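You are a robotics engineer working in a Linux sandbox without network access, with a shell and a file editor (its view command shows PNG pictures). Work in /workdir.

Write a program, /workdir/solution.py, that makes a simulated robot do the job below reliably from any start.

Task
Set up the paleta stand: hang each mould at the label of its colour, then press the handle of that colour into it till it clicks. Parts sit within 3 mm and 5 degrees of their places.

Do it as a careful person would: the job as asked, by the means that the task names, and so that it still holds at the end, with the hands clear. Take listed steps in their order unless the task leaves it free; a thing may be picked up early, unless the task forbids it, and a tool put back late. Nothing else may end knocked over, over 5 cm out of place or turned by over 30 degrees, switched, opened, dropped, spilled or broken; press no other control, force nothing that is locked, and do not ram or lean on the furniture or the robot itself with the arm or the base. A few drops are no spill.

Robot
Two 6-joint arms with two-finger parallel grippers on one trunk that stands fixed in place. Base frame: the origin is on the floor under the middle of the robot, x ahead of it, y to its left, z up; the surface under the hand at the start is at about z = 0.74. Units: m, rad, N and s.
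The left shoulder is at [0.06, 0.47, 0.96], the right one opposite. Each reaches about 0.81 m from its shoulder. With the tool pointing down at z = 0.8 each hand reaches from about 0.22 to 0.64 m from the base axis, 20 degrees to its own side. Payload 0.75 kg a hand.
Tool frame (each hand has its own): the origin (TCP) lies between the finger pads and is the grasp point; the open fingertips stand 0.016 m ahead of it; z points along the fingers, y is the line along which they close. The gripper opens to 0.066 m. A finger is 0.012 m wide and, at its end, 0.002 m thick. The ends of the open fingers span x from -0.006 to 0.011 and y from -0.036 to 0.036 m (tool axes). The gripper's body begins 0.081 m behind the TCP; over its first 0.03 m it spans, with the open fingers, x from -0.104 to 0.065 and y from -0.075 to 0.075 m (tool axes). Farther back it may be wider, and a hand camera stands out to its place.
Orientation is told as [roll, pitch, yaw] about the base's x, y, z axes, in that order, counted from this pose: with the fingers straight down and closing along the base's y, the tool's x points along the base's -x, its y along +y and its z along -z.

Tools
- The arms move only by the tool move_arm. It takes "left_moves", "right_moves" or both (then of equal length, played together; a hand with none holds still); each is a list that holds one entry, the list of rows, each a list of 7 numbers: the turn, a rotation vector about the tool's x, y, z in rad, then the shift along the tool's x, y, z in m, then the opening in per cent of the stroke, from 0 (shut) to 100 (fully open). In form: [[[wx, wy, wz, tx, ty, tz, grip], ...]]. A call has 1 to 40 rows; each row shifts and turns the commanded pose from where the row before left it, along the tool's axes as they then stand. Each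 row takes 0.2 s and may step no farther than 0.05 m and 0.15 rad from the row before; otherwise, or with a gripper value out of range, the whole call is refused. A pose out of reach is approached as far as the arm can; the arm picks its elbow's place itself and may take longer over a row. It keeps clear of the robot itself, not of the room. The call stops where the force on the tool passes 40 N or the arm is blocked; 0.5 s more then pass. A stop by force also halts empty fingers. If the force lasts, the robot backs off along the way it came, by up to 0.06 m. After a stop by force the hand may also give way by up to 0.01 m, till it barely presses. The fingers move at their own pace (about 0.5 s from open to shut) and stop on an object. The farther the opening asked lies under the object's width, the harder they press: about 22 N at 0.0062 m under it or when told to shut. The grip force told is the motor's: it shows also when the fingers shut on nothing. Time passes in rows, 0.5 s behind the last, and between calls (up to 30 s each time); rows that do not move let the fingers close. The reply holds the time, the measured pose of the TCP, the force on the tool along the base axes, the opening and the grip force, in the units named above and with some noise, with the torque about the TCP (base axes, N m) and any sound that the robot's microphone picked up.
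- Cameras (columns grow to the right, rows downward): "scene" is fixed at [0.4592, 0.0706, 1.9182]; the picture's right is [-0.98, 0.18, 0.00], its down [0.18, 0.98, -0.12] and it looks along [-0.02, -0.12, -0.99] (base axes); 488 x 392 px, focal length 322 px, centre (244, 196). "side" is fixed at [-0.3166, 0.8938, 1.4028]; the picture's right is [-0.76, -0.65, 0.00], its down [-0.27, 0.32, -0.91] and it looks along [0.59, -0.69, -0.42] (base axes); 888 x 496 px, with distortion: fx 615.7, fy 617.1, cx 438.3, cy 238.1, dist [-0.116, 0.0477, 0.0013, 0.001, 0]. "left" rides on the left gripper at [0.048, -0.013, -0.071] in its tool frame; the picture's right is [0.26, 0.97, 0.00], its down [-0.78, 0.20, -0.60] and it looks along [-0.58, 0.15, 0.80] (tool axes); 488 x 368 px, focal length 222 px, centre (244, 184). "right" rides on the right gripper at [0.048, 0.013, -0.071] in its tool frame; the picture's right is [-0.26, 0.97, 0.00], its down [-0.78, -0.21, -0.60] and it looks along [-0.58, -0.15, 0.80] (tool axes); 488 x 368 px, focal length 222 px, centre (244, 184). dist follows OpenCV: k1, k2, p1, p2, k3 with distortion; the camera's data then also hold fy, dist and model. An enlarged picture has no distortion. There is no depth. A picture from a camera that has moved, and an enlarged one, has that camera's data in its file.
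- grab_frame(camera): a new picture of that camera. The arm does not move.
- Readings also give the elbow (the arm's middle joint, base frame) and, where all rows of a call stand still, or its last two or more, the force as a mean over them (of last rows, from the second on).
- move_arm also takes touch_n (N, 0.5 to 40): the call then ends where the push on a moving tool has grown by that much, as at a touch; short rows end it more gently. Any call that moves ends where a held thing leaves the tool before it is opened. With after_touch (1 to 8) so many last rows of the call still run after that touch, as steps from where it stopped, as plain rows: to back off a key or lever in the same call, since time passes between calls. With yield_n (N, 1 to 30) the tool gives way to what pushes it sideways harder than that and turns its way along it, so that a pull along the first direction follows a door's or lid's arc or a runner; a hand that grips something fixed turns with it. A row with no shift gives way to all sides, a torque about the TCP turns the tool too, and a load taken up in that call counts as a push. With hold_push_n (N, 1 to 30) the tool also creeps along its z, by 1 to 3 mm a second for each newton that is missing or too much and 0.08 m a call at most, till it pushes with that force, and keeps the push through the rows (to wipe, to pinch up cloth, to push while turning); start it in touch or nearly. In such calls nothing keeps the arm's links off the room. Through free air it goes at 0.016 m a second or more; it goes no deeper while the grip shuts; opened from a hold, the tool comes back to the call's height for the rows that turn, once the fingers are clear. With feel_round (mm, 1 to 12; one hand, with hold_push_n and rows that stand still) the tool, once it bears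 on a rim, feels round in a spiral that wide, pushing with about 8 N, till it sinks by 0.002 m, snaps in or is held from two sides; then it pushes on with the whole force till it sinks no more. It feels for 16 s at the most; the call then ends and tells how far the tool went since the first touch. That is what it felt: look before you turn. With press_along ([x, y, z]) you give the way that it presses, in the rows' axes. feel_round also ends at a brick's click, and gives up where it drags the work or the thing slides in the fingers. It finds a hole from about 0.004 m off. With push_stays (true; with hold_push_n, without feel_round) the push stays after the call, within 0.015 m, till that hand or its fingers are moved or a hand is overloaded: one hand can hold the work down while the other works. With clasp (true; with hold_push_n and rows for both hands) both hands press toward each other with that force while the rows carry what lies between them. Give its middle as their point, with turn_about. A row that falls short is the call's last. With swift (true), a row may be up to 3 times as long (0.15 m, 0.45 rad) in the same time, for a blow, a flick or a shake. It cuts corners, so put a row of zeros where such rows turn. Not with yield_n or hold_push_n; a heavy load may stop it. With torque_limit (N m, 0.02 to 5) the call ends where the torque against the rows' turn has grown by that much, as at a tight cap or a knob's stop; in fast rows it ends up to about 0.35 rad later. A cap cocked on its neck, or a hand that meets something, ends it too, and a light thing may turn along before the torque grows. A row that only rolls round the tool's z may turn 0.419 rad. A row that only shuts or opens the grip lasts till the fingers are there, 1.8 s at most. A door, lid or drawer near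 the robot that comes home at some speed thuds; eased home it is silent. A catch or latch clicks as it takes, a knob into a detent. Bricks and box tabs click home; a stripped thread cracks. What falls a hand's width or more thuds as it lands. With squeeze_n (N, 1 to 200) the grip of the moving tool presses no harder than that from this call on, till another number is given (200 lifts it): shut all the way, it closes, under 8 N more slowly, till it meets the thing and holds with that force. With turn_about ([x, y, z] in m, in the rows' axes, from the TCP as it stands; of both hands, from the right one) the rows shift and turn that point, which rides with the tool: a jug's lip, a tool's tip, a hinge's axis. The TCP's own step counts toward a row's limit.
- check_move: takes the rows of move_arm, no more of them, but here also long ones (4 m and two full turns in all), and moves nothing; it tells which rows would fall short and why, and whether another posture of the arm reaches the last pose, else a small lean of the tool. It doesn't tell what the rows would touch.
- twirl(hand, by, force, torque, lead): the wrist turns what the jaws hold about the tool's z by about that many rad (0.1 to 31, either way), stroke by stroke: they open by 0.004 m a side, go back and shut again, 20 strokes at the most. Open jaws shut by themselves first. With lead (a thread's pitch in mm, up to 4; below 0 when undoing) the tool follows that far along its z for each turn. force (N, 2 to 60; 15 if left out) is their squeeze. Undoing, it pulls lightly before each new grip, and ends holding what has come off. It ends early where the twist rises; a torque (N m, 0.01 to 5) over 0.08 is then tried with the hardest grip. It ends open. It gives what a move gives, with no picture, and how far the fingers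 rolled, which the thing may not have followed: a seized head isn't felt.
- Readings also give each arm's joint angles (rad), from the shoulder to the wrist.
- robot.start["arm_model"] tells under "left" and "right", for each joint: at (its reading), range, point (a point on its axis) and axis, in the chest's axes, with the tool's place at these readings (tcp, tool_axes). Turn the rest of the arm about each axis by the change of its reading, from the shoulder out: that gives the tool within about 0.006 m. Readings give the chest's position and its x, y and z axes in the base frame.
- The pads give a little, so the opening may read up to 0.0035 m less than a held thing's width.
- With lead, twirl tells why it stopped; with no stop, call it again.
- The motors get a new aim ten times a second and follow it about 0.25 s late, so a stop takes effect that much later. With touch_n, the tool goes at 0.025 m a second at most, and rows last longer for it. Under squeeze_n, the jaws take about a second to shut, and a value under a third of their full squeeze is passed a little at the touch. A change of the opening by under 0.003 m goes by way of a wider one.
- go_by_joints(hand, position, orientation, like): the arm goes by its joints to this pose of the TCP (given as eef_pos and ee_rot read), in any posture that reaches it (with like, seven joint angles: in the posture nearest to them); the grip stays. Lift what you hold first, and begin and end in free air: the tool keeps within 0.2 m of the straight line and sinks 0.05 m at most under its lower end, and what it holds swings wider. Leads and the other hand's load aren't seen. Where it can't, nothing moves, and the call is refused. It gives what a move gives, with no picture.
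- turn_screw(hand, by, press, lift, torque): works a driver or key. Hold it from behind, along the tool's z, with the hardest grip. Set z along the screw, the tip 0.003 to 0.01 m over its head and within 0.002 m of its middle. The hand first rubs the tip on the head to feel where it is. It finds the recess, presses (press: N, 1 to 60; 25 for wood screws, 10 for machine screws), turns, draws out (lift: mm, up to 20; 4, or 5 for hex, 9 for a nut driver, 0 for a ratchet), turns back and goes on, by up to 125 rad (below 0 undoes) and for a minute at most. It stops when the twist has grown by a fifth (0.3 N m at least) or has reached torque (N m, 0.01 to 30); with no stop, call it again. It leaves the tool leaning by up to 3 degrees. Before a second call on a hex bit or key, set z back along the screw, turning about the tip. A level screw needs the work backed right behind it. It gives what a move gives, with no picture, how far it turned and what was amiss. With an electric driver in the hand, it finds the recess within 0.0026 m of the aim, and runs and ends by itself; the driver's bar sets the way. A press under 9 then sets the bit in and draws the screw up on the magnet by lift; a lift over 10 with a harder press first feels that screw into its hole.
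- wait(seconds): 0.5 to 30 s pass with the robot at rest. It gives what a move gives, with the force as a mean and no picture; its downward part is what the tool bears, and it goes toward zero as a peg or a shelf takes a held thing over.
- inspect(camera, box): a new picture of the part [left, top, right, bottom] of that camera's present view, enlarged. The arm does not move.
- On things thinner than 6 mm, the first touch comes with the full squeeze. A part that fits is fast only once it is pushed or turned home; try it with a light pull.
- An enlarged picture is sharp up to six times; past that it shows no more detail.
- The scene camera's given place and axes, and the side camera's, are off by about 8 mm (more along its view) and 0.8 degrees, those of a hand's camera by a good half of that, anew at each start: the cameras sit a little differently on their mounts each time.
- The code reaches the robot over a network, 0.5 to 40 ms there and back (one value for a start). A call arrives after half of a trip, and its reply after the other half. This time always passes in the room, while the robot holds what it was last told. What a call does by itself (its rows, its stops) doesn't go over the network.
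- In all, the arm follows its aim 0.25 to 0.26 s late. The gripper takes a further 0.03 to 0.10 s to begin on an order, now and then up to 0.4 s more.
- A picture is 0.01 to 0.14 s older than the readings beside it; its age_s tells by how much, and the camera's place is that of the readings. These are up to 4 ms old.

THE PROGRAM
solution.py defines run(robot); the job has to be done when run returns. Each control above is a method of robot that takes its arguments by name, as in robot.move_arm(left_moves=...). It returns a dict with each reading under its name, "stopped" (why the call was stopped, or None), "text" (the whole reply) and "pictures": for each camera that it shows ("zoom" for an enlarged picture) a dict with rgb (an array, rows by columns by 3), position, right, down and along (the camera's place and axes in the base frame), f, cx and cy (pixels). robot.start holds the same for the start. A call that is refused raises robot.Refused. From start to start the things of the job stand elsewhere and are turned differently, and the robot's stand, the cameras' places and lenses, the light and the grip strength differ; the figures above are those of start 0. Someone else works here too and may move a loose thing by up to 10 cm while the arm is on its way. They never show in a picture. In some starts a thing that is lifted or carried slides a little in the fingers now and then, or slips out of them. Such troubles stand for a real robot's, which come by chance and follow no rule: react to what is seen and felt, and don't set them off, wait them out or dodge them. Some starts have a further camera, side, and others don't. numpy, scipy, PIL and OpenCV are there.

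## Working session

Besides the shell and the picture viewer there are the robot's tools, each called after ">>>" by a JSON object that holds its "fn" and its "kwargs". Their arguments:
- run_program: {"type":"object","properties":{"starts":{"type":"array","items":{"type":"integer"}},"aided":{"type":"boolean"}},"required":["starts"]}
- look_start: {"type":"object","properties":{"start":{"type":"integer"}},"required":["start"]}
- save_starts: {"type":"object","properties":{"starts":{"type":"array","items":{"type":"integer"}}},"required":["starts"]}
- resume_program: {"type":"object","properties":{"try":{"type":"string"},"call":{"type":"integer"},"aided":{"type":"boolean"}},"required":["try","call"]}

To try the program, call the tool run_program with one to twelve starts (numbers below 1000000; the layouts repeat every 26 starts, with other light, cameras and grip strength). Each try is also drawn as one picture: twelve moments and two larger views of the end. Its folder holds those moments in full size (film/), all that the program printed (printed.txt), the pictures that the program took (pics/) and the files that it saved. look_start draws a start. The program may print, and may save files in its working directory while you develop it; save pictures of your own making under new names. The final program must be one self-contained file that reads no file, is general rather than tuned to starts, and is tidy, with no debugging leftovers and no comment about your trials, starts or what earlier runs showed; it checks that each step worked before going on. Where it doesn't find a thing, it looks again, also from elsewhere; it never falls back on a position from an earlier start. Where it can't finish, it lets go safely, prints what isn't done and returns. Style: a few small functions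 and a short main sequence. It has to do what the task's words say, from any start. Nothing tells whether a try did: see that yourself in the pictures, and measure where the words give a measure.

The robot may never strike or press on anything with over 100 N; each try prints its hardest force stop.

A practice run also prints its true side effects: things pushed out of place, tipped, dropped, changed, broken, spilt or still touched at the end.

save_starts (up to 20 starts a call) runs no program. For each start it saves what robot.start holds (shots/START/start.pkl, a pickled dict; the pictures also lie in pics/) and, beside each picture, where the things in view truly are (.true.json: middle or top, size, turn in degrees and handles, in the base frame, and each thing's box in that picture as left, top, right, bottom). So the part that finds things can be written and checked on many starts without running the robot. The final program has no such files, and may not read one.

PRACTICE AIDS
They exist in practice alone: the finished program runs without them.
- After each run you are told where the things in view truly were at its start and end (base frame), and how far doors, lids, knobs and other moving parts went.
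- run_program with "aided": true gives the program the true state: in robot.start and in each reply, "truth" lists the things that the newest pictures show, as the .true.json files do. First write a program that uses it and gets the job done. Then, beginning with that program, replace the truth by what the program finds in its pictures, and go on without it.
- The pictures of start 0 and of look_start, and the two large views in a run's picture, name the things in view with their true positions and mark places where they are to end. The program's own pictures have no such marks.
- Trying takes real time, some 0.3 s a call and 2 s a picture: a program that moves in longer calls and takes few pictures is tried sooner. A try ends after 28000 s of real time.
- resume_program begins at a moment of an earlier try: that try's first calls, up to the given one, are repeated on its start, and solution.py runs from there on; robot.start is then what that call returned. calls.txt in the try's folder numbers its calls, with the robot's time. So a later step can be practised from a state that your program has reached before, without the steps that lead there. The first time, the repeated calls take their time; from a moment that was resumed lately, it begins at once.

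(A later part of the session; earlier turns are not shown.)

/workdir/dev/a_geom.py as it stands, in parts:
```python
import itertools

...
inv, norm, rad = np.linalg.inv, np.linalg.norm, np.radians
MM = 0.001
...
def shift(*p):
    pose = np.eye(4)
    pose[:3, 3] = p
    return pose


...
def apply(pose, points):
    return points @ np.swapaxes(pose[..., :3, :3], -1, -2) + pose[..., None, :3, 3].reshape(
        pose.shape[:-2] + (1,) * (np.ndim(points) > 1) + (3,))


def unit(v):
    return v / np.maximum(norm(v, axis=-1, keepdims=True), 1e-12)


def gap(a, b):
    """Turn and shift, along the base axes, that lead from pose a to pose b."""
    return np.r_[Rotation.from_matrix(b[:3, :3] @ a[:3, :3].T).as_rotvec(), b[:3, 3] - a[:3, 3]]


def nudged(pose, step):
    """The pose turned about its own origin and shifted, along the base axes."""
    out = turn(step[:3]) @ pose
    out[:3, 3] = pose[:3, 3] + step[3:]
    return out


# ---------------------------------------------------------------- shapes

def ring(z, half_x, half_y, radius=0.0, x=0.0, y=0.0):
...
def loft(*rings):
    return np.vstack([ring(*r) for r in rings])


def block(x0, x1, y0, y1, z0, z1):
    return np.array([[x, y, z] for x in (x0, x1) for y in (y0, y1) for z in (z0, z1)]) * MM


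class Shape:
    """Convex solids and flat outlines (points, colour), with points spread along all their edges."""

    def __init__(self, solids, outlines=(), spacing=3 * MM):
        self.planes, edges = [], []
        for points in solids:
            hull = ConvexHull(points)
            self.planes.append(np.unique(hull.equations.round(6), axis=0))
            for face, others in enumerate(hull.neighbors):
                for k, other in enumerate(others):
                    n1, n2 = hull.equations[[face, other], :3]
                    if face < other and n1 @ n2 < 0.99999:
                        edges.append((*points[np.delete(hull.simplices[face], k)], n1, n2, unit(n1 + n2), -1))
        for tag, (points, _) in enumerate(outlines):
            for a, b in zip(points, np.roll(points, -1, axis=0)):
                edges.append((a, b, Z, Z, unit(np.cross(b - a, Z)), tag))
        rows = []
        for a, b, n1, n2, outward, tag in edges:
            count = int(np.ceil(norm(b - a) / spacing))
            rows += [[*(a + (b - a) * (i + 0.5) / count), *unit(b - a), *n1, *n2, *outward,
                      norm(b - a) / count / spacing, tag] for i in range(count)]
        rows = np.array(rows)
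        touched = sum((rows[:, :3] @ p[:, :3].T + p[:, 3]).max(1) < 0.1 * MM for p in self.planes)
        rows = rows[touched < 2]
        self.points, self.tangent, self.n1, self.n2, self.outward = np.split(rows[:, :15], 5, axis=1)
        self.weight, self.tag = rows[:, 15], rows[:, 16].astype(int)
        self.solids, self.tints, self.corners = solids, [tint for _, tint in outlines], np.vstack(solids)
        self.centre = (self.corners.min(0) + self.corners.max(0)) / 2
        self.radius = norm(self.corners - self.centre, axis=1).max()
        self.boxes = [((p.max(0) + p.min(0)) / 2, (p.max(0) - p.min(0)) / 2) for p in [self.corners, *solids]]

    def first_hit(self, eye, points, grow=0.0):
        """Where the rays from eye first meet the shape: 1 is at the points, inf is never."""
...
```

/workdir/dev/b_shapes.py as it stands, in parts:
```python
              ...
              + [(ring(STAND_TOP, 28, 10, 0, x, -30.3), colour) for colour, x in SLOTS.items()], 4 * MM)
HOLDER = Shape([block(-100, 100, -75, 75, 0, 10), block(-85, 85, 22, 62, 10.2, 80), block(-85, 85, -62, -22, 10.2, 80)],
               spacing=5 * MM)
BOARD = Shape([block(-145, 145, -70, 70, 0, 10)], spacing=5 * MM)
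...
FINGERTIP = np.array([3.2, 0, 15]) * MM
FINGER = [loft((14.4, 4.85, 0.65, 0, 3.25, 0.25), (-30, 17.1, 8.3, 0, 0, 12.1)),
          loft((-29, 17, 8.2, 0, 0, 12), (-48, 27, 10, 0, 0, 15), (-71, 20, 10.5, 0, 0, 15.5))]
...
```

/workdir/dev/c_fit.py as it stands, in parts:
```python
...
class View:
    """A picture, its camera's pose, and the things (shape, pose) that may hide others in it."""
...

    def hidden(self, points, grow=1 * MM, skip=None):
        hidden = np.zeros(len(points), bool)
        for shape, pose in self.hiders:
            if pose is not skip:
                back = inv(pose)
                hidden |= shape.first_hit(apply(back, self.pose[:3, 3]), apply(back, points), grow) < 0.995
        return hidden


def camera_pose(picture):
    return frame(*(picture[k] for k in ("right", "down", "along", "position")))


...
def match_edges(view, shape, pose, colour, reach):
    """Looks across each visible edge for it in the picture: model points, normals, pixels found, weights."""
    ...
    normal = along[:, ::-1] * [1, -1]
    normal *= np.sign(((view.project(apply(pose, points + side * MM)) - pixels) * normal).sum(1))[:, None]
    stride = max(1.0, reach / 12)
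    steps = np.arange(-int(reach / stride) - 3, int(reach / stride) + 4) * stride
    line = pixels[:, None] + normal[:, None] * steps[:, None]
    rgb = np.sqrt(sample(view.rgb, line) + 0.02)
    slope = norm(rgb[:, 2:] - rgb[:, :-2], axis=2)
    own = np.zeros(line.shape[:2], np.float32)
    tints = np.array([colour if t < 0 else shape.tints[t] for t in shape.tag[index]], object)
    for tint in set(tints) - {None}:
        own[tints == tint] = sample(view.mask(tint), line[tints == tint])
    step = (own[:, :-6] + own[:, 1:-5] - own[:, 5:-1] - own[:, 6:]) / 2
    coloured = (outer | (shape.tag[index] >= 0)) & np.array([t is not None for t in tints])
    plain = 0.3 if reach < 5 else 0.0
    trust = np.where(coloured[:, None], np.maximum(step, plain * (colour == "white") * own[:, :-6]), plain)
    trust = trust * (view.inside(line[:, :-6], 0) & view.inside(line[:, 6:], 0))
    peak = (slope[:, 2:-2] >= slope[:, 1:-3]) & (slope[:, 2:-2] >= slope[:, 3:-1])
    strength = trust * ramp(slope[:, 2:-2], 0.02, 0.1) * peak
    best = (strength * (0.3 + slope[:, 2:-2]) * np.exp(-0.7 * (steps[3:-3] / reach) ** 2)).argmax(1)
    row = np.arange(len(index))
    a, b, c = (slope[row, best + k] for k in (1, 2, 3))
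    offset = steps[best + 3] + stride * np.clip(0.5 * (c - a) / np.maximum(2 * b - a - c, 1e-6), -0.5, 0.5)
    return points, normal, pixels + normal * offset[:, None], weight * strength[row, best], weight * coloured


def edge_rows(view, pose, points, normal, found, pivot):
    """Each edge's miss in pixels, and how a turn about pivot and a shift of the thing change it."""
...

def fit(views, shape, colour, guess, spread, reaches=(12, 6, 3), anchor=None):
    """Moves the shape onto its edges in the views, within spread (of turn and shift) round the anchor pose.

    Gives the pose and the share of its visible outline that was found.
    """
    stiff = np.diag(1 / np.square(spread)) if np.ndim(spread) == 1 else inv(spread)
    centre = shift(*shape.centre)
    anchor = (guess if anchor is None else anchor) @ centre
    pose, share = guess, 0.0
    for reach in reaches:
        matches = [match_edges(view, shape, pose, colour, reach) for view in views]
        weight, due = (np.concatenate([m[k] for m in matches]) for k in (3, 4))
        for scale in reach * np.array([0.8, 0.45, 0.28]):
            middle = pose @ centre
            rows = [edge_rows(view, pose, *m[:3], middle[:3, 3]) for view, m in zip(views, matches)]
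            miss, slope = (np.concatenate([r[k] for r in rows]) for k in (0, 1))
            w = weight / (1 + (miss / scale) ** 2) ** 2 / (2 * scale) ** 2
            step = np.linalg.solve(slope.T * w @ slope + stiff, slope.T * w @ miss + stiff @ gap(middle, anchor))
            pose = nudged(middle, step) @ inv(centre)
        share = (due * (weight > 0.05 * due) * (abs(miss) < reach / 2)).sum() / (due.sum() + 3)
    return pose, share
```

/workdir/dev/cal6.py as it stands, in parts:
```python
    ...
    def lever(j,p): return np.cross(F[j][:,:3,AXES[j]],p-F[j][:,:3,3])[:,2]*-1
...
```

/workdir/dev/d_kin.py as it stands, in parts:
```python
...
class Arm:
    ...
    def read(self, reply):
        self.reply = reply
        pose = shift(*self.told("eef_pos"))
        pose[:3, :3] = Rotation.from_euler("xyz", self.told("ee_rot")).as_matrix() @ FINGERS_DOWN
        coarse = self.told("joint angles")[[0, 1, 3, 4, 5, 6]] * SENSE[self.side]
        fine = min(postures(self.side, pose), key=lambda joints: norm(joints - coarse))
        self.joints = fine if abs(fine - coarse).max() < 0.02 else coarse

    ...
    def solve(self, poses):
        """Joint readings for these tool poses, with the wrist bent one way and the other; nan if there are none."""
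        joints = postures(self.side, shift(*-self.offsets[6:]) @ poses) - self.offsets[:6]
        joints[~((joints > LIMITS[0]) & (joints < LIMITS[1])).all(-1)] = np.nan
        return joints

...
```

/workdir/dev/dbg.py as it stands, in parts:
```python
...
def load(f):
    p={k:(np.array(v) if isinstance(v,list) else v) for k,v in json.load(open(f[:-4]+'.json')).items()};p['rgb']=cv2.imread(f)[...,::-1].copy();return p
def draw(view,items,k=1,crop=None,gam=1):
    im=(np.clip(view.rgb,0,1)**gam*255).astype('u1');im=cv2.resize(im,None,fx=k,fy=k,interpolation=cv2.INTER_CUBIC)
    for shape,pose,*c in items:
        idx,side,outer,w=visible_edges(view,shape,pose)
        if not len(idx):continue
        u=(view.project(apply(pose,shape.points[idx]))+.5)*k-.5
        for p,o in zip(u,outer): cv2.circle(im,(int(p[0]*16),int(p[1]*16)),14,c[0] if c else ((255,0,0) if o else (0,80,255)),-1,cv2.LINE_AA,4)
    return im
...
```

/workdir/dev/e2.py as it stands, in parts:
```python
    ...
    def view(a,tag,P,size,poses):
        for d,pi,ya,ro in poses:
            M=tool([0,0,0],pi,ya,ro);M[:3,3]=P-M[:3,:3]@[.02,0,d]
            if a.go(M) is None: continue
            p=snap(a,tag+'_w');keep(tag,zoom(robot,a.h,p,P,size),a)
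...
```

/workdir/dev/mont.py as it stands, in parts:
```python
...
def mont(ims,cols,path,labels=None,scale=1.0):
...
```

View /workdir/tmp/o.png

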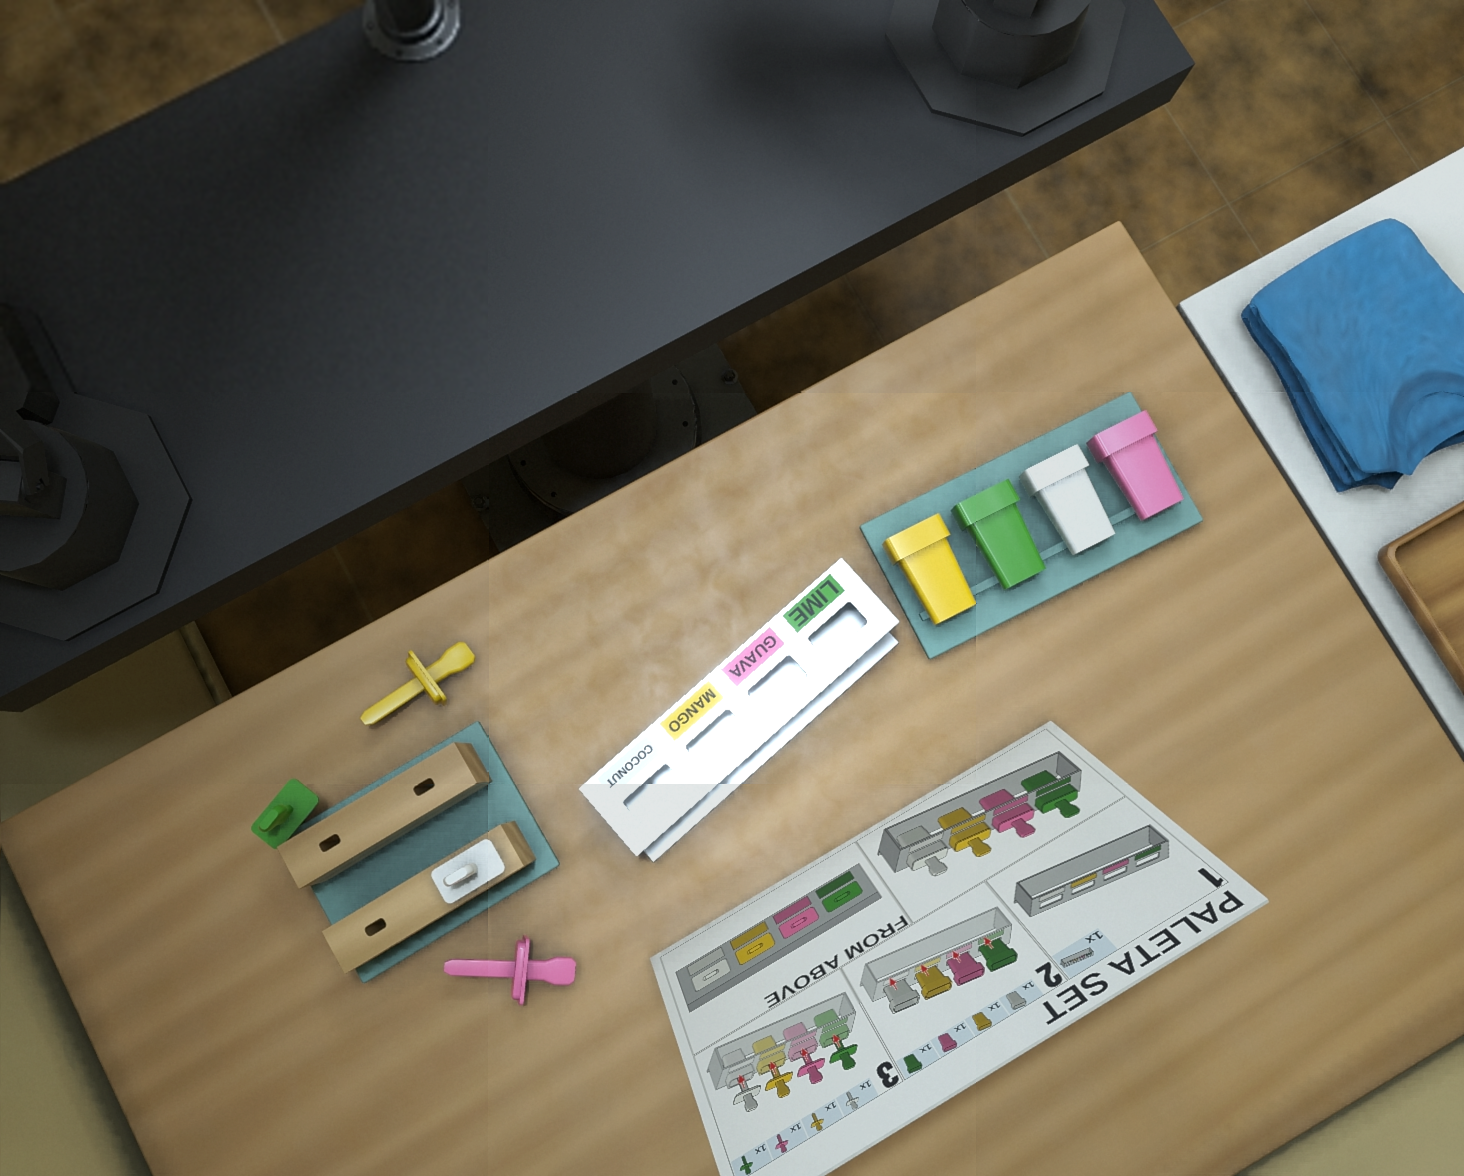

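```bash
cd /workdir; python3 - <<'E'
import pickle,glob
ks=set()
for f in glob.glob('shots/*/start.pkl'):
    d=pickle.load(open(f,'rb'))
    for c,p in d['pictures'].items(): ks.add((c,'dist' in p,p['rgb'].shape))
print(ks)
print({k:v for k,v in d.items() if k not in('pictures','arm_model','truth')})
E
cat runs/016_start40/calls.txt | cut -c1-200; ls -la --time-style=full-iso runs/016_start4[0-5]/calls.txt; ls tmp | head -80
```

```text
{('scene', False, (392, 488, 3)), ('side', True, (496, 888, 3)), ('left', False, (368, 488, 3)), ('right', False, (368, 488, 3))}
{'stopped': None, 'text': 'time_s: 0.0\nleft_eef_pos: [0.3362, 0.1092, 1.0144]\nleft_ee_rot: [0.011, 0.011, -0.002]\nleft_ft_force: [1.4, 0.1, 0.7]\nleft_torque: [-0.01, -0.02, -0.02]\nleft_opening: 0.066\nleft_finger_force: 0.1\nleft_joint angles: [0.916, 0.346, 0.0, 1.253, 0.002, 1.559, 0.915]\nleft_elbow: [0.1561, 0.3451, 1.2219]\nright_eef_pos: [0.314, -0.1641, 1.0399]\nright_ee_rot: [-0.005, 0.005, 0.002]\nright_ft_force: [-0.1, -0.1, -0.1]\nright_torque: [0.01, 0.01, 0.02]\nright_opening: 0.066\nright_finger_force: 0.0\nright_joint angles: [0.878, 0.134, 0.0, 1.468, 0.0, 1.546, 0.876]\nright_elbow: [0.1239, -0.3939, 1.249]\nchest position: [0.0, -0.0002, 0.9599]\nchest axes: [[1.0, 0.0, 0.0], [0.0, 1.0, 0.0], [0.0, 0.0, 1.0]]', 'time_s': 0.0, 'left_eef_pos': [0.3362, 0.1092, 1.0144], 'left_ee_rot': [0.011, 0.011, -0.002], 'left_ft_force': [1.4, 0.1, 0.7], 'left_torque': [-0.01, -0.02, -0.02], 'left_opening': 0.066, 'left_finger_force': 0.1, 'left_joint angles': [0.916, 0.346, 0.0, 1.253, 0.002, 1.559, 0.915], 'left_elbow': [0.1561, 0.3451, 1.2219], 'right_eef_pos': [0.314, -0.1641, 1.0399], 'right_ee_rot': [-0.005, 0.005, 0.002], 'right_ft_force': [-0.1, -0.1, -0.1], 'right_torque': [0.01, 0.01, 0.02],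 'right_opening': 0.066, 'right_finger_force': 0.0, 'right_joint angles': [0.878, 0.134, 0.0, 1.468, 0.0, 1.546, 0.876], 'right_elbow': [0.1239, -0.3939, 1.249], 'chest position': [0.0, -0.0002, 0.9599], 'chest axes': [[1.0, 0.0, 0.0], [0.0, 1.0, 0.0], [0.0, 0.0, 1.0]]}
1 0.9 s go_by_joints
2 2.0 s move_arm
3 2.1 s grab_frame
4 3.4 s move_arm
5 3.5 s grab_frame
6 7.8 s move_arm
7 8.7 s go_by_joints
8 9.8 s move_arm
9 9.9 s grab_frame
10 11.2 s move_arm
11 11.2 s grab_frame
12 13.8 s move_arm
13 13.8 s grab_frame
14 13.9 s inspect
15 13.9 s inspect
16 14.0 s inspect
17 14.1 s inspect
18 14.1 s inspect
19 14.2 s inspect
20 14.2 s inspect
21 14.3 s inspect
22 14.3 s grab_frame
-rw-r--r-- 1 agent agent 412 1970-01-01 00:00:00.000000000 +0000 runs/016_start40/calls.txt
-rw-r--r-- 1 agent agent 394 1970-01-01 00:00:00.000000000 +0000 runs/016_start41/calls.txt
-rw-r--r-- 1 agent agent 412 1970-01-01 00:00:00.000000000 +0000 runs/016_start42/calls.txt
-rw-r--r-- 1 agent agent 412 1970-01-01 00:00:00.000000000 +0000 runs/016_start43/calls.txt
-rw-r--r-- 1 agent agent 378 1970-01-01 00:00:00.000000000 +0000 runs/016_start44/calls.txt
-rw-r--r-- 1 agent agent 410 1970-01-01 00:00:00.000000000 +0000 runs/016_start45/calls.txt
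a.png
b.png
c.png
m0.png
m1.png
m2.png
o.png
```

```bash
cd /workdir; python3 - <<'E'
import re
s=open('dev/a_geom.py').read()
s=s.replace('''# ---------------------------------------------------------------- shapes
''','''def lever(pivot, point):
    """The matrix that turns a turn and shift at pivot into the same motion at point."""
    return np.block([[np.eye(3), np.zeros((3, 3))], [np.cross(np.eye(3), point - pivot).T, np.eye(3)]])


def spread(degrees, millimetres):
    """The covariance of a turn and a shift with these standard deviations: one number each, or one for each axis."""
    return np.diag(np.r_[np.ones(3) * rad(degrees), np.ones(3) * millimetres * MM] ** 2)


# ---------------------------------------------------------------- shapes
''')
s=s.replace('''    """Convex solids and flat outlines (points, colour), with points spread along all their edges."""

    def __init__(self, solids, outlines=(), spacing=3 * MM):
        self.planes, edges = [], []
        for points in solids:''','''    """Convex solids and flat outlines (points, colour), with points spread along all their edges.

    The last solids, as many as plain says, do not have the thing's colour.
    """

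    def __init__(self, solids, outlines=(), spacing=3 * MM, plain=0):
        self.planes, edges = [], []
        for number, points in enumerate(solids):
            tag = -1 if number < len(solids) - plain else -2''')
s=s.replace("n1, n2, unit(n1 + n2), -1))","n1, n2, unit(n1 + n2), tag))")
open('dev/a_geom.py','w').write(s)

s=open('dev/b_shapes.py').read()
s=s.replace('''block(-85, 85, -62, -22, 10.2, 80)],
               spacing=5 * MM)''','''block(-85, 85, -62, -22, 10.2, 80)],
               spacing=5 * MM, plain=2)''')
s+='''FINGERS = [Shape([solid * [1, side, 1] for solid in FINGER]) for side in (1, -1)]
'''
open('dev/b_shapes.py','w').write(s)

s=open('dev/c_fit.py').read()
s=s.replace('''    tints = np.array([colour if t < 0 else shape.tints[t] for t in shape.tag[index]], object)
''','''    tints = np.array([*shape.tints, None, colour], object)[shape.tag[index]]
''')
s=s.replace('''    coloured = (outer | (shape.tag[index] >= 0)) & np.array([t is not None for t in tints])
''','''    due = outer | (shape.tag[index] >= 0)
    coloured = due & tints.astype(bool)
''').replace("weight * strength[row, best], weight * coloured","weight * strength[row, best], weight * due")
s=s.replace('''    def hidden(self, points, grow=1 * MM, skip=None):
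        hidden = np.zeros(len(points), bool)
        for shape, pose in self.hiders:
            if pose is not skip:
                back = inv(pose)
                hidden |= shape.first_hit(apply(back, self.pose[:3, 3]), apply(back, points), grow) < 0.995
        return hidden
''','''    def hidden(self, points, grow=1 * MM):
        hidden, eye = np.zeros(len(points), bool), self.pose[:3, 3]
        rays = unit(points - eye)
        for shape, pose in self.hiders:
            near = norm(np.cross(rays, apply(pose, shape.centre) - eye), axis=1) < shape.radius + grow
            if near.any():
                back = inv(pose)
                hidden[near] |= shape.first_hit(apply(back, eye), apply(back, points[near]), grow) < 0.995
        return hidden
''')
i=s.index('def fit(')
s=s[:i]+'''Fit = collections.namedtuple("Fit", "pose doubt found due")


def fit(view, shape, colour, guess, doubt, reaches, anchor=None):
    """Moves the shape onto its edges in the view, as far from the anchor pose as the covariance doubt allows.

    Gives the pose, the doubt that is left, how much outline was found, and how much should be visible.
    """
    centre, stiff = shift(*shape.centre), inv(doubt)
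    pose, anchor = guess, (guess if anchor is None else anchor) @ centre
    for reach in reaches:
        points, normal, pixels, weight, due = match_edges(view, shape, pose, colour, reach)
        for scale in reach * np.array([0.8, 0.45, 0.28]):
            middle = pose @ centre
            miss, slope = edge_rows(view, pose, points, normal, pixels, middle[:3, 3])
            weighed = slope.T * weight / (1 + (miss / scale) ** 2) ** 2 / (2 * scale) ** 2
            doubt = inv(weighed @ slope + stiff)
            pose = nudged(middle, doubt @ (weighed @ miss + stiff @ gap(middle, anchor))) @ inv(centre)
    return Fit(pose, doubt, (due * (weight > 0.05 * due) * (abs(miss) < reach / 2)).sum(), due.sum())


def search(view, shape, colour, guess, doubt, tries=1, enough=0.8):
    """The best fit from the guess and, till enough of the outline is found, from other poses within the doubt."""
    middle, sizes = guess @ shift(*shape.centre), np.diag(doubt)
    blur = np.sqrt(sizes[3:].max() + sizes[:3].max() * shape.radius ** 2 / 3)
    blur *= view.f / norm(middle[:3, 3] - view.pose[:3, 3])
    reaches = [reach for reach in (24, 12, 6, 3) if reach < max(7, 3 * blur)]
    steps = np.random.default_rng(0).standard_normal((tries, 6)) @ np.linalg.cholesky(doubt).T
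    best = fit(view, shape, colour, guess, doubt, reaches)
    for step in steps[1:]:
        if best.found < enough * best.due:
            start = nudged(middle, step) @ shift(*-shape.centre)
            other = fit(view, shape, colour, start, doubt, reaches[-3:], guess)
            best = max(best, other, key=lambda result: result.found - 0.4 * result.due)
    return best
'''
open('dev/c_fit.py','w').write(s)
s=open('dev/a_geom.py').read().replace('import itertools','import collections\nimport itertools')
open('dev/a_geom.py','w').write(s)
E
cat > dev/lib.py <<'E'
import sys
def use(*names):
    g=sys._getframe(1).f_globals
    for f in names: exec(compile(open(f'/workdir/dev/{f}.py').read(),f'{f}.py','exec'),g)
E
cat > dev/t_mount.py <<'E'
from lib import use
use('a_geom','b_shapes','c_fit','d_kin','dbg')
ims=[]
for f in sorted(glob.glob('/workdir/runs/01[456]*/scene.pkl')):
    d=pickle.load(open(f,'rb'))
    for side in('left','right'):
        out=[]
        for p,op,tool in d[side]:
            t0=time.time()
            m=inv(tool)@camera_pose(p)
            sh=Shape([s*[1,k,1]+Y*k*op/2 for s in FINGER for k in(1,-1)])
            v=View(p,m)
            L=lever(m[:3,3],sh.centre);D=L@spread(.5,4)@L.T
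            r=search(v,sh,'black',np.eye(4),D,tries=12,enough=2)
            mm=inv(r.pose)@m
            out.append((apply(inv(mm),FINGERTIP),dg(gap(m,mm)),r.found/r.due,np.sqrt(np.diag(r.doubt))[3:]*1000))
        print(f[-12:-10],side[0],out[0][1],'%.2f %.2f'%(out[0][2],out[1][2]),((out[0][0]-out[1][0])*1000).round(1),out[0][3],'%.1fs'%(time.time()-t0))
E
cd dev; python3 t_mount.py
```

```text
26 l [ 0.2 -0.1 -0.   1.  -3.1  0.7] 0.79 0.79 [ 0.1 -0.5  2.4] [0.19 0.25 0.45] 0.2s
26 r [ 0.1  0.1  0.   3.6 -3.9 -1.8] 0.68 0.77 [-0.1 -0.5  2.6] [0.26 0.28 0.65] 0.2s
28 l [ 0.4  0.  -0.4  0.5 -3.7  5.2] 0.82 0.73 [0.3 0.  0.5] [0.19 0.26 0.47] 0.2s
28 r [ 0.1 -0.1 -0.1 -2.8 -0.3  4.1] 0.82 0.71 [ 0.  -0.1  0.6] [0.17 0.25 0.46] 0.1s
27 l [-0.2 -0.   0.3 -6.2  5.5  2.1] 0.55 0.50 [-0.7  0.4 -2.8] [0.52 0.42 1.37] 0.2s
27 r [-0.1  0.1  0.2 -3.9 -2.8  6.4] 0.76 0.53 [-1.1  2.  -5.6] [0.17 0.26 0.46] 0.2s
29 l [ 0.  -0.1 -0.2  1.2  2.3 -2. ] 0.78 0.77 [-0.  -0.4  1.8] [0.19 0.27 0.45] 0.2s
29 r [-0.  -0.   0.3 -2.9 -3.3 -4.6] 0.62 0.72 [-1.   0.3  0.3] [0.3  0.29 0.89] 0.1s
30 l [ 0.2 -0.1 -0.1  2.3 -3.3 -1.5] 0.81 0.78 [ 0.2 -0.6  3.2] [0.2  0.26 0.47] 0.1s
30 r [-0.2  0.1  0.2 -0.7  0.1  5.6] 0.84 0.77 [-0.1 -0.   0.7] [0.18 0.25 0.46] 0.1s
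31 l [ 0.2 -0.1 -0.5  5.   4.3 -0.1] 0.82 0.75 [-0.1 -0.5  2.5] [0.21 0.28 0.47] 0.1s
31 r [-0.2 -0.2  0.4  1.9 -2.5  0.6] 0.82 0.78 [ 0.  -0.5  2.4] [0.2  0.27 0.47] 0.1s
32 l [ 0.   0.   0.2 -3.5 -1.8  2.1] 0.81 0.76 [ 0.  -0.3  1.5] [0.17 0.25 0.44] 0.1s
32 r [ 0.1  0.2 -0.2  1.7  0.5 -1.9] 0.80 0.74 [-0.1 -0.4  2.1] [0.21 0.25 0.54] 0.2s
33 l [ 0.1 -0.1  0.3 -1.1 -4.6 -0.7] 0.80 0.78 [-0.  -0.5  2.4] [0.21 0.29 0.54] 0.1s
33 r [ 0.   0.1  0.   0.4 -1.1  0.2] 0.39 0.50 [-3.8  0.9  3.3] [1.06 1.04 2.21] 0.1s
34 l [ 0.2  0.  -0.3 -3.9  0.3 -0.9] 0.77 0.74 [ 0.1 -0.7  2.6] [0.17 0.26 0.47] 0.2s
34 r [ 0.2  0.2 -0.2 -3.1 -2.9  0.7] 0.77 0.75 [-0.  -0.5  2.3] [0.18 0.27 0.47] 0.2s
35 l [ 0.  -0.1  0.1 -5.5  0.9 -0.4] 0.79 0.74 [ 0.  -0.6  2.2] [0.17 0.26 0.46] 0.2s
35 r [-0.3  0.1  0.2 -5.4  3.3  4.7] 0.78 0.54 [-0.3  0.8 -2.3] [0.19 0.26 0.54] 0.2s
36 l [-0.   0.  -0.1 -4.3  3.   6.3] 0.82 0.50 [ 1.   1.5 -4.3] [0.16 0.26 0.41] 0.2s
36 r [-0.  -0.2  0.2 -3.1  0.6 -1.4] 0.79 0.76 [-0.  -0.6  2.3] [0.17 0.26 0.45] 0.1s
37 l [-0.1  0.1  0.3 -5.2  0.8  3.8] 0.80 0.73 [ 0.  -0.3  1.3] [0.18 0.27 0.46] 0.1s
37 r [-0.1  0.1  0.2  3.9 -0.5 -4.2] 0.75 0.75 [-0.3 -0.6  3.5] [0.26 0.28 0.63] 0.2s
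38 l [ 0.1 -0.   0.1 -3.4 -1.5  5. ] 0.59 0.51 [ 0.3  1.2 -4.5] [0.46 0.34 1.25] 0.2s
38 r [ 0.1 -0.2 -0.4  0.6  3.7 -4.5] 0.60 0.73 [ 0.7 -0.6  2.6] [0.3  0.35 0.86] 0.1s
39 l [ 0.   0.  -0.3  2.6  2.9 -4.7] 0.79 0.75 [ 0.1 -0.7  3.3] [0.27 0.29 0.71] 0.1s
39 r [ 0.  -0.1 -0.1 -5.8  0.1 -2.4] 0.74 0.73 [-0.1 -0.7  2.7] [0.17 0.26 0.49] 0.1s
40 l [-0.1 -0.1  0.  -5.4  5.   5.6] 0.81 0.50 [-0.9  1.1 -4.2] [0.16 0.26 0.42] 0.1s
40 r [-0.1  0.1 -0.  -1.7  1.1  4.2] 0.84 0.71 [-0.2 -0.   0.7] [0.18 0.26 0.44] 0.1s
41 l [ 0.2 -0.1 -0.1 -0.2 -2.3 -5.1] 0.59 0.77 [1.3 0.3 1.2] [0.31 0.31 0.85] 0.1s
41 r [-0.1 -0.1  0.1  3.1  0.2  1.4] 0.41 0.73 [ 3.3 -0.5 -4. ] [0.77 0.77 1.53] 0.1s
42 l [ 0.  -0.1 -0.1 -0.4 -1.   4.8] 0.84 0.76 [-0.  -0.   0.7] [0.18 0.26 0.45] 0.1s
42 r [-0.1 -0.1  0.2  1.5  0.8 -3.3] 0.80 0.79 [-0.1 -0.6  2.8] [0.24 0.28 0.61] 0.1s
43 l [-0.1  0.1 -0.  -4.4  5.9  3.4] 0.81 0.73 [-0.1 -0.1  0.8] [0.16 0.26 0.43] 0.1s
43 r [ 0.  -0.  -0.  -0.2 -0.6 -1.2] 0.83 0.77 [-0.  -0.6  2.2] [0.18 0.26 0.45] 0.1s
44 l [-0.1 -0.   0.3 -4.8  4.2  1.8] 0.53 0.50 [-1.  -0.2 -1.1] [0.73 0.58 2.19] 0.1s
44 r [-0.1  0.1  0.4  0.9 -6.1  3.8] 0.80 0.77 [ 0.  -0.2  1. ] [0.18 0.27 0.43] 0.1s
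45 l [ 0.  -0.1 -0.2 -5.4  2.2  2.9] 0.79 0.74 [ 0.  -0.4  1.6] [0.16 0.25 0.42] 0.1s
45 r [-0.   0.   0.  -1.4 -0.9  1.4] 0.83 0.77 [-0.  -0.4  2.2] [0.17 0.26 0.44] 0.1s
46 l [ 0.1  0.  -0.1 -1.1 -2.7 -3.7] 0.77 0.77 [ 0.  -0.7  3. ] [0.2  0.28 0.54] 0.1s
46 r [ 0.  -0.2  0.2 -0.3 -2.4 -1.5] 0.80 0.77 [-0.1 -0.6  2.5] [0.21 0.28 0.53] 0.2s
47 l [ 0.2  0.  -0.5  3.7  2.5 -3.8] 0.57 0.71 [1.  0.5 1.3] [0.37 0.34 0.89] 0.2s
47 r [-0.   0.1  0.3  3.1 -3.2 -2.9] 0.77 0.69 [ 0.1 -0.6  3. ] [0.22 0.28 0.55] 0.2s
48 l [ 0.1 -0.1 -0.1  2.6 -0.2 -2.1] 0.82 0.79 [-0.1 -0.5  2.5] [0.22 0.29 0.53] 0.2s
48 r [-0.   0.   0.   6.2  1.9 -3.7] 0.80 0.78 [-0.1 -0.6  4. ] [0.25 0.29 0.57] 0.1s
49 l [-0.1 -0.2  0.2 -4.7  0.8  0.5] 0.80 0.76 [ 0.  -0.5  1.8] [0.17 0.25 0.45] 0.2s
49 r [-0.1  0.   0.2 -4.3 -0.9  0.1] 0.77 0.72 [-0.1 -0.4  1.8] [0.17 0.25 0.46] 0.2s
50 l [-0.   0.  -0.4  3.3  3.6  0.4] 0.80 0.76 [-0.1 -0.3  1.8] [0.19 0.27 0.46] 0.2s
50 r [-0.1 -0.2 -0.1 -1.5  1.2 -5.9] 0.75 0.78 [-0.1 -0.8  3.2] [0.23 0.3  0.64] 0.2s
51 l [ 0.  -0.   0.1  0.6 -3.9 -3.9] 0.59 0.74 [-0.5 -0.6  2.5] [0.25 0.28 0.72] 0.2s
51 r [-0.1 -0.1 -0.1 -0.   5.   3.1] 0.85 0.76 [-0.1 -0.4  1.9] [0.19 0.24 0.46] 0.1s
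```

```bash
cd /workdir/dev; cat > t_m2.py <<'E'
from lib import use
use('a_geom','b_shapes','c_fit','d_kin','dbg')
ims=[]
for f,side in (('014_start26','left'),('016_start48','right'),('015_start36','left')):
    d=pickle.load(open(f'/workdir/runs/{f}/scene.pkl','rb'))
    for p,op,tool in d[side]:
            m=inv(tool)@camera_pose(p)
            sh=Shape([s*[1,k,1]+Y*k*op/2 for s in FINGER for k in(1,-1)])
            v=View(p,m)
            L=lever(m[:3,3],sh.centre);D=L@spread(.5,4)@L.T
            r=search(v,sh,'black',np.eye(4),D,tries=12,enough=2)
            ims.append(draw(v,[(sh,r.pose)],2,gam=.5)[200:])
mont(ims,2,'/workdir/tmp/a.png')
E
python3 t_m2.py
```

```text
(no output)
```

View /workdir/tmp/a.png

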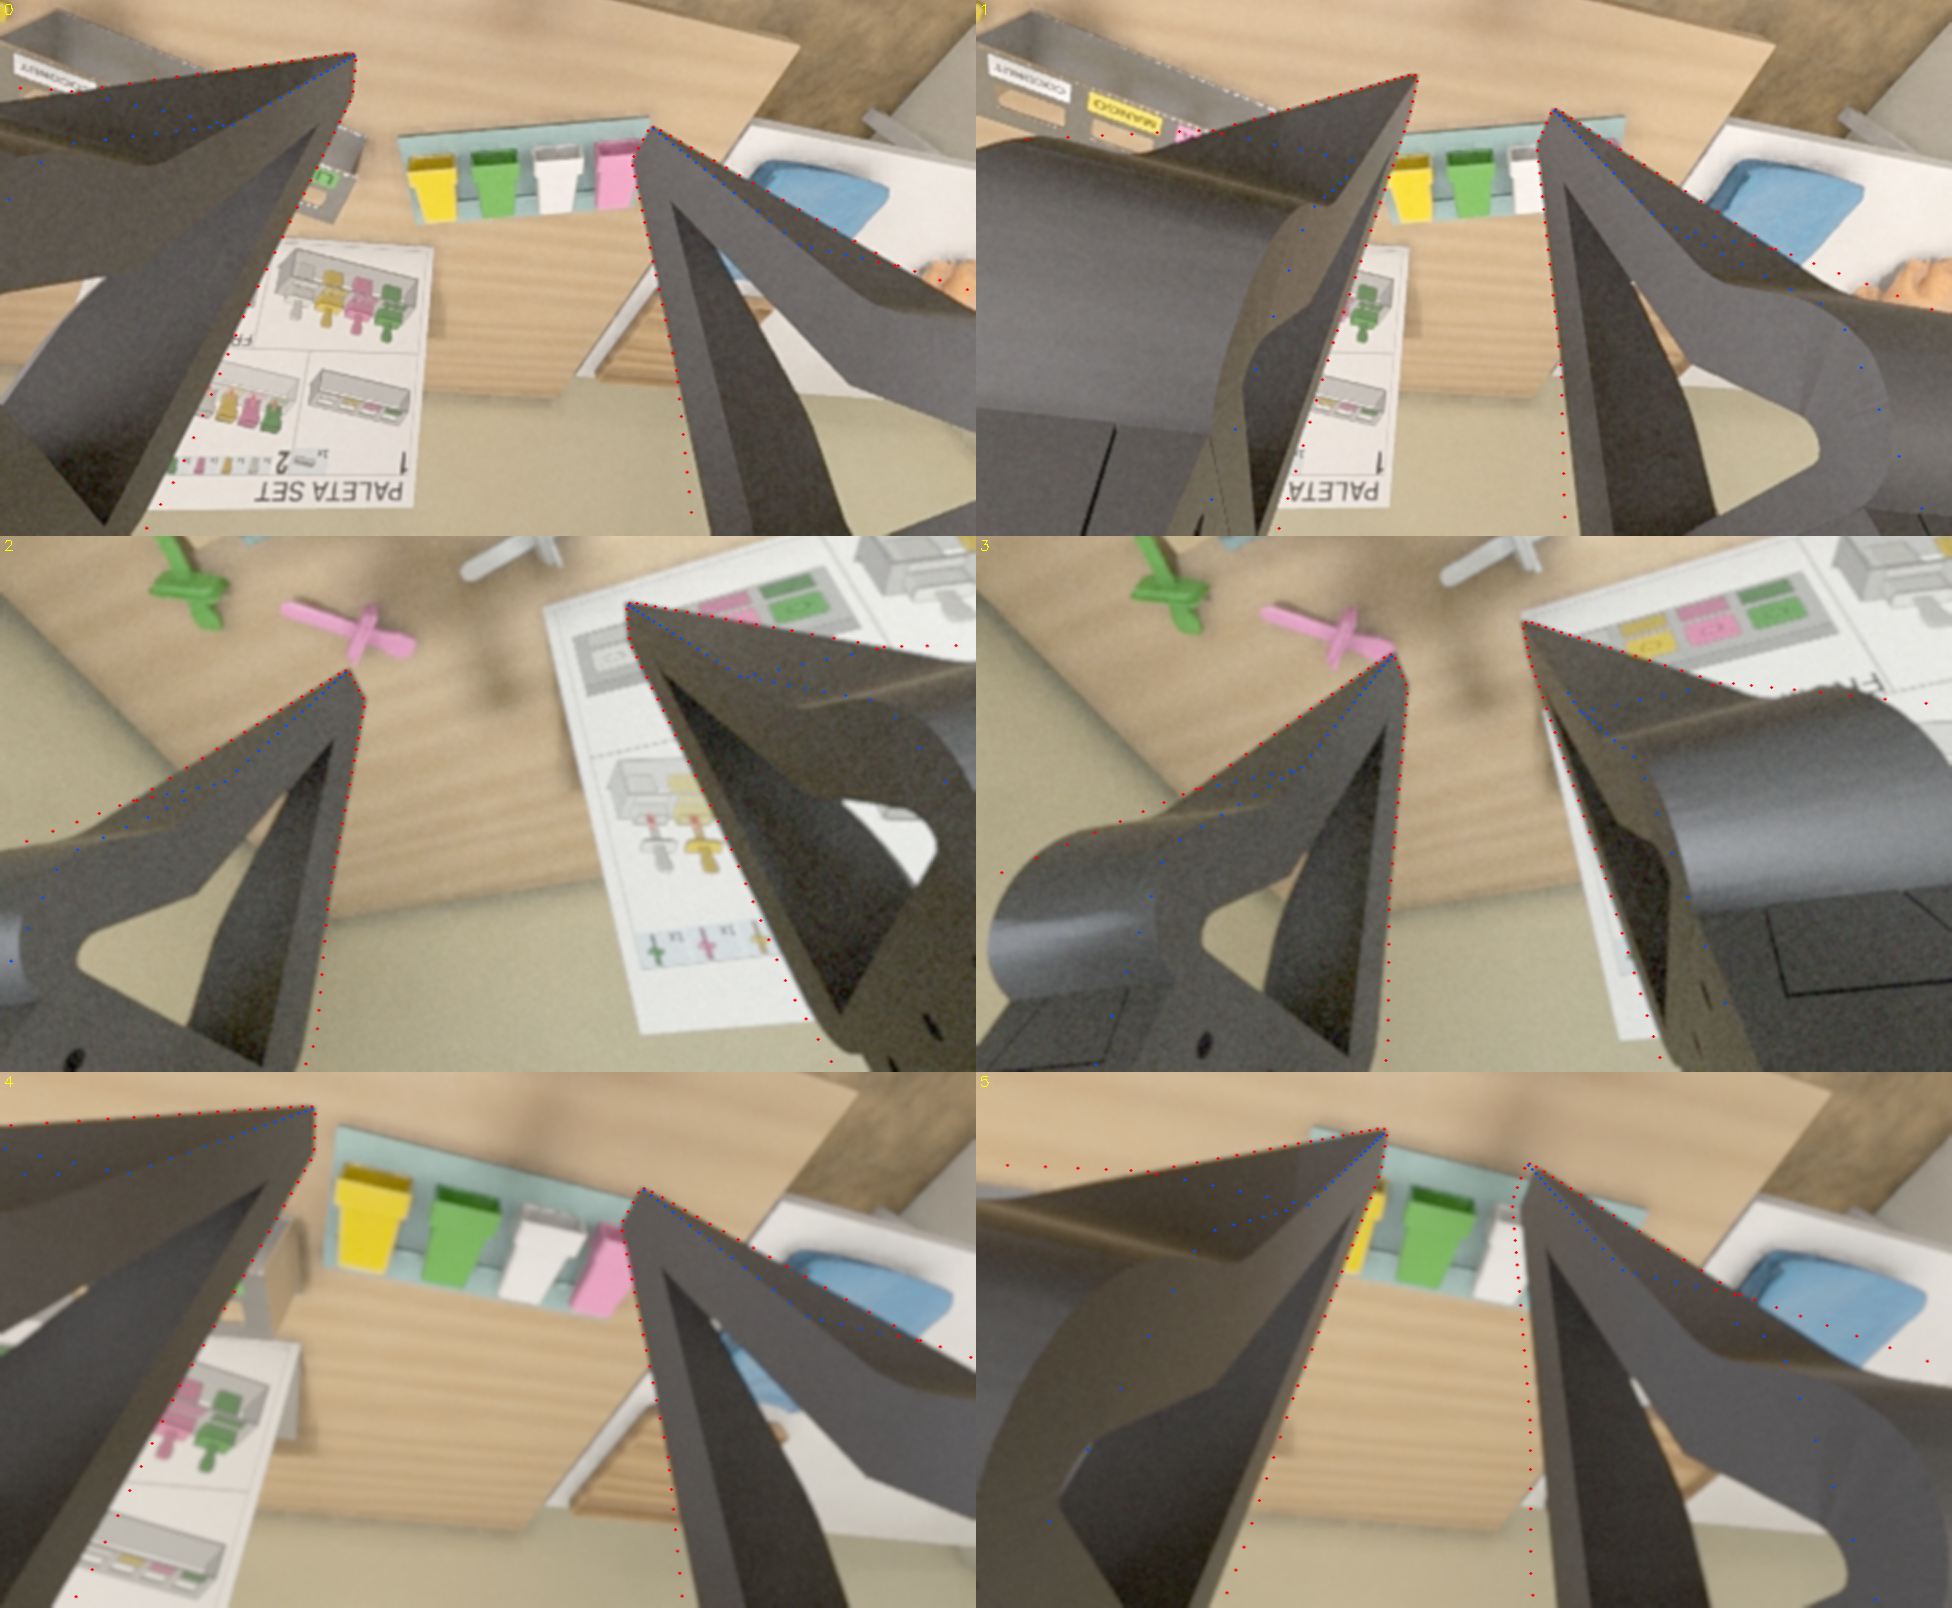

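```bash
cd /workdir/dev; cat > t_m3.py <<'E'
from lib import use
use('a_geom','b_shapes','c_fit','d_kin','dbg')
ZB=-30
par=np.array([14.4,4.85,.65,3.25,.25,17.1,8.3,0,12.1]) # tipz hx hy x y | hx hy x y
def solid(p): return loft((p[0],p[1],p[2],0,p[3],p[4]),(ZB,p[5],p[6],0,p[7],p[8]))
def shape(p,op):
    sh=Shape([solid(p)*[1,k,1]+Y*k*op/2 for k in(1,-1)],spacing=2*MM)
    sh.weight=sh.weight*(sh.points[:,2]>(ZB+4)*MM);return sh
def uvt(p,pts,op):
    k=np.sign(pts[:,1]);P=pts/MM;y=P[:,1]*k-op/2/MM;t=(P[:,2]-p[0])/(ZB-p[0])
    f=lambda i:p[i]*(1-t)+p[i+4]*t
    return (P[:,0]-f(3))/f(1),(y-f(4))/f(2),t,k
def pt(p,c,op):
    u,v,t,k=c;f=lambda i:p[i]*(1-t)+p[i+4]*t
    return np.c_[f(3)+u*f(1),k*(f(4)+v*f(2)+op/2/MM),p[0]+t*(ZB-p[0])]*MM
cams=[]
for f in sorted(glob.glob('/workdir/runs/01[456]*/scene.pkl')):
    d=pickle.load(open(f,'rb'))
    for side in('left','right'):
        m=inv(d[side][0][2])@camera_pose(d[side][0][0])
        cams.append(dict(m=m,views=[(View(p,m),op) for p,op,_ in d[side]],name=f[-12:-10]+side[0]))
for it in range(5):
    A=np.eye(9)*.02;b=np.zeros(9);res=[]
    for c in cams:
        m=c['m']
        if it<2:
            v,op=c['views'][0];sh=shape(par,op);L=lever(m[:3,3],sh.centre)
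            c['pose']=search(v,sh,'black',np.eye(4),L@spread(.5,4)@L.T,tries=16,enough=2).pose
        for rep in range(2):
          piv=apply(c['pose'],m[:3,3]*0)
          J=[];R=[];W=[]
          for v,op in c['views']:
            sh=shape(par,op)
            pts,nrm,px,w,due=match_edges(v,sh,c['pose'],'black',5 if it<2 else 3)
            miss,sl=edge_rows(v,c['pose'],pts,nrm,px,m[:3,3])
            cc=uvt(par,pts,op)
            Jp=np.array([miss-edge_rows(v,c['pose'],pt(par+e*.01,cc,op),nrm,px,m[:3,3])[0] for e in np.eye(9)]).T/.01
            J.append(np.c_[sl,Jp]);R.append(miss);W.append(w*(due>0)/(1+(miss/(2 if it<2 else 1))**2))
          J,R,W=map(np.concatenate,(J,R,W))
          H=J.T*W@J;g=J.T*W@R;S=inv(spread(.4,3.3));H[:6,:6]+=S
          mid=c['pose']@shift(*m[:3,3]);g[:6]+=S@gap(mid,shift(*m[:3,3]))
          c['pose']=nudged(mid,np.linalg.solve(H[:6,:6],g[:6]))@shift(*-m[:3,3])
        K=H[6:,:6]@inv(H[:6,:6]);A+=H[6:,6:]-K@H[:6,6:];b+=g[6:]-K@g[:6];res.append(np.sqrt((W*R*R).sum()/W.sum()))
    par=par+np.linalg.solve(A,b);print(par,np.mean(res),np.sqrt(np.diag(inv(A))))
E=np.array([dg(gap(c['m'],inv(c['pose'])@c['m'])) for c in cams]);print(E.mean(0),E.std(0),abs(E).max(0))
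D=[]
for c in cams:
    o=[];m=c['m']
    for v,op in c['views']:
        sh=shape(par,op);L=lever(m[:3,3],sh.centre)
        r=search(v,sh,'black',np.eye(4),L@spread(.4,3.5)@L.T,tries=20,enough=2)
        o+=[*((apply(r.pose,FINGERTIP)-apply(c['pose'],FINGERTIP))*1000),r.found/r.due]
    D.append(o)
D=np.array(D);print(np.median(D,0),np.percentile(abs(D),90,axis=0),abs(D).max(0),D.min(0))
E
python3 t_m3.py
```

```text
[15.71  4.91  0.74  3.46  0.83 17.63  8.63 -0.15 13.22] 0.49072454586665565 [0.47 0.03 0.05 0.47 0.05 0.13 0.1  0.46 0.15]
[15.8   4.91  0.75  3.41  0.87 17.67  8.66 -0.21 13.28] 0.2583998629857774 [0.47 0.03 0.05 0.47 0.05 0.14 0.1  0.46 0.15]
[15.8   4.9   0.76  3.41  0.88 17.67  8.67 -0.22 13.29] 0.18063952676721018 [0.47 0.03 0.05 0.47 0.05 0.14 0.1  0.46 0.15]
[15.8   4.9   0.76  3.41  0.88 17.67  8.67 -0.22 13.29] 0.17964343908322558 [0.47 0.03 0.05 0.47 0.05 0.14 0.1  0.46 0.15]
[15.8   4.9   0.76  3.41  0.88 17.67  8.67 -0.22 13.29] 0.17983230886831883 [0.47 0.03 0.05 0.47 0.05 0.14 0.1  0.46 0.15]
[-0.02 -0.   -0.03  0.   -0.06 -0.  ] [0.16 0.22 0.29 3.86 3.08 5.1 ] [0.4 0.6 0.7 9.6 5.9 9.9]
[ 0.01 -0.01  0.03  0.99 -0.03 -0.   -0.07  0.98] [2.06 1.66 5.7  1.   1.07 0.36 3.16 1.  ] [ 5.15  4.99 11.06  1.    2.99  1.42  8.49  1.  ] [ -3.94  -3.7  -11.06   0.46  -2.99  -0.59  -7.39   0.69]
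```

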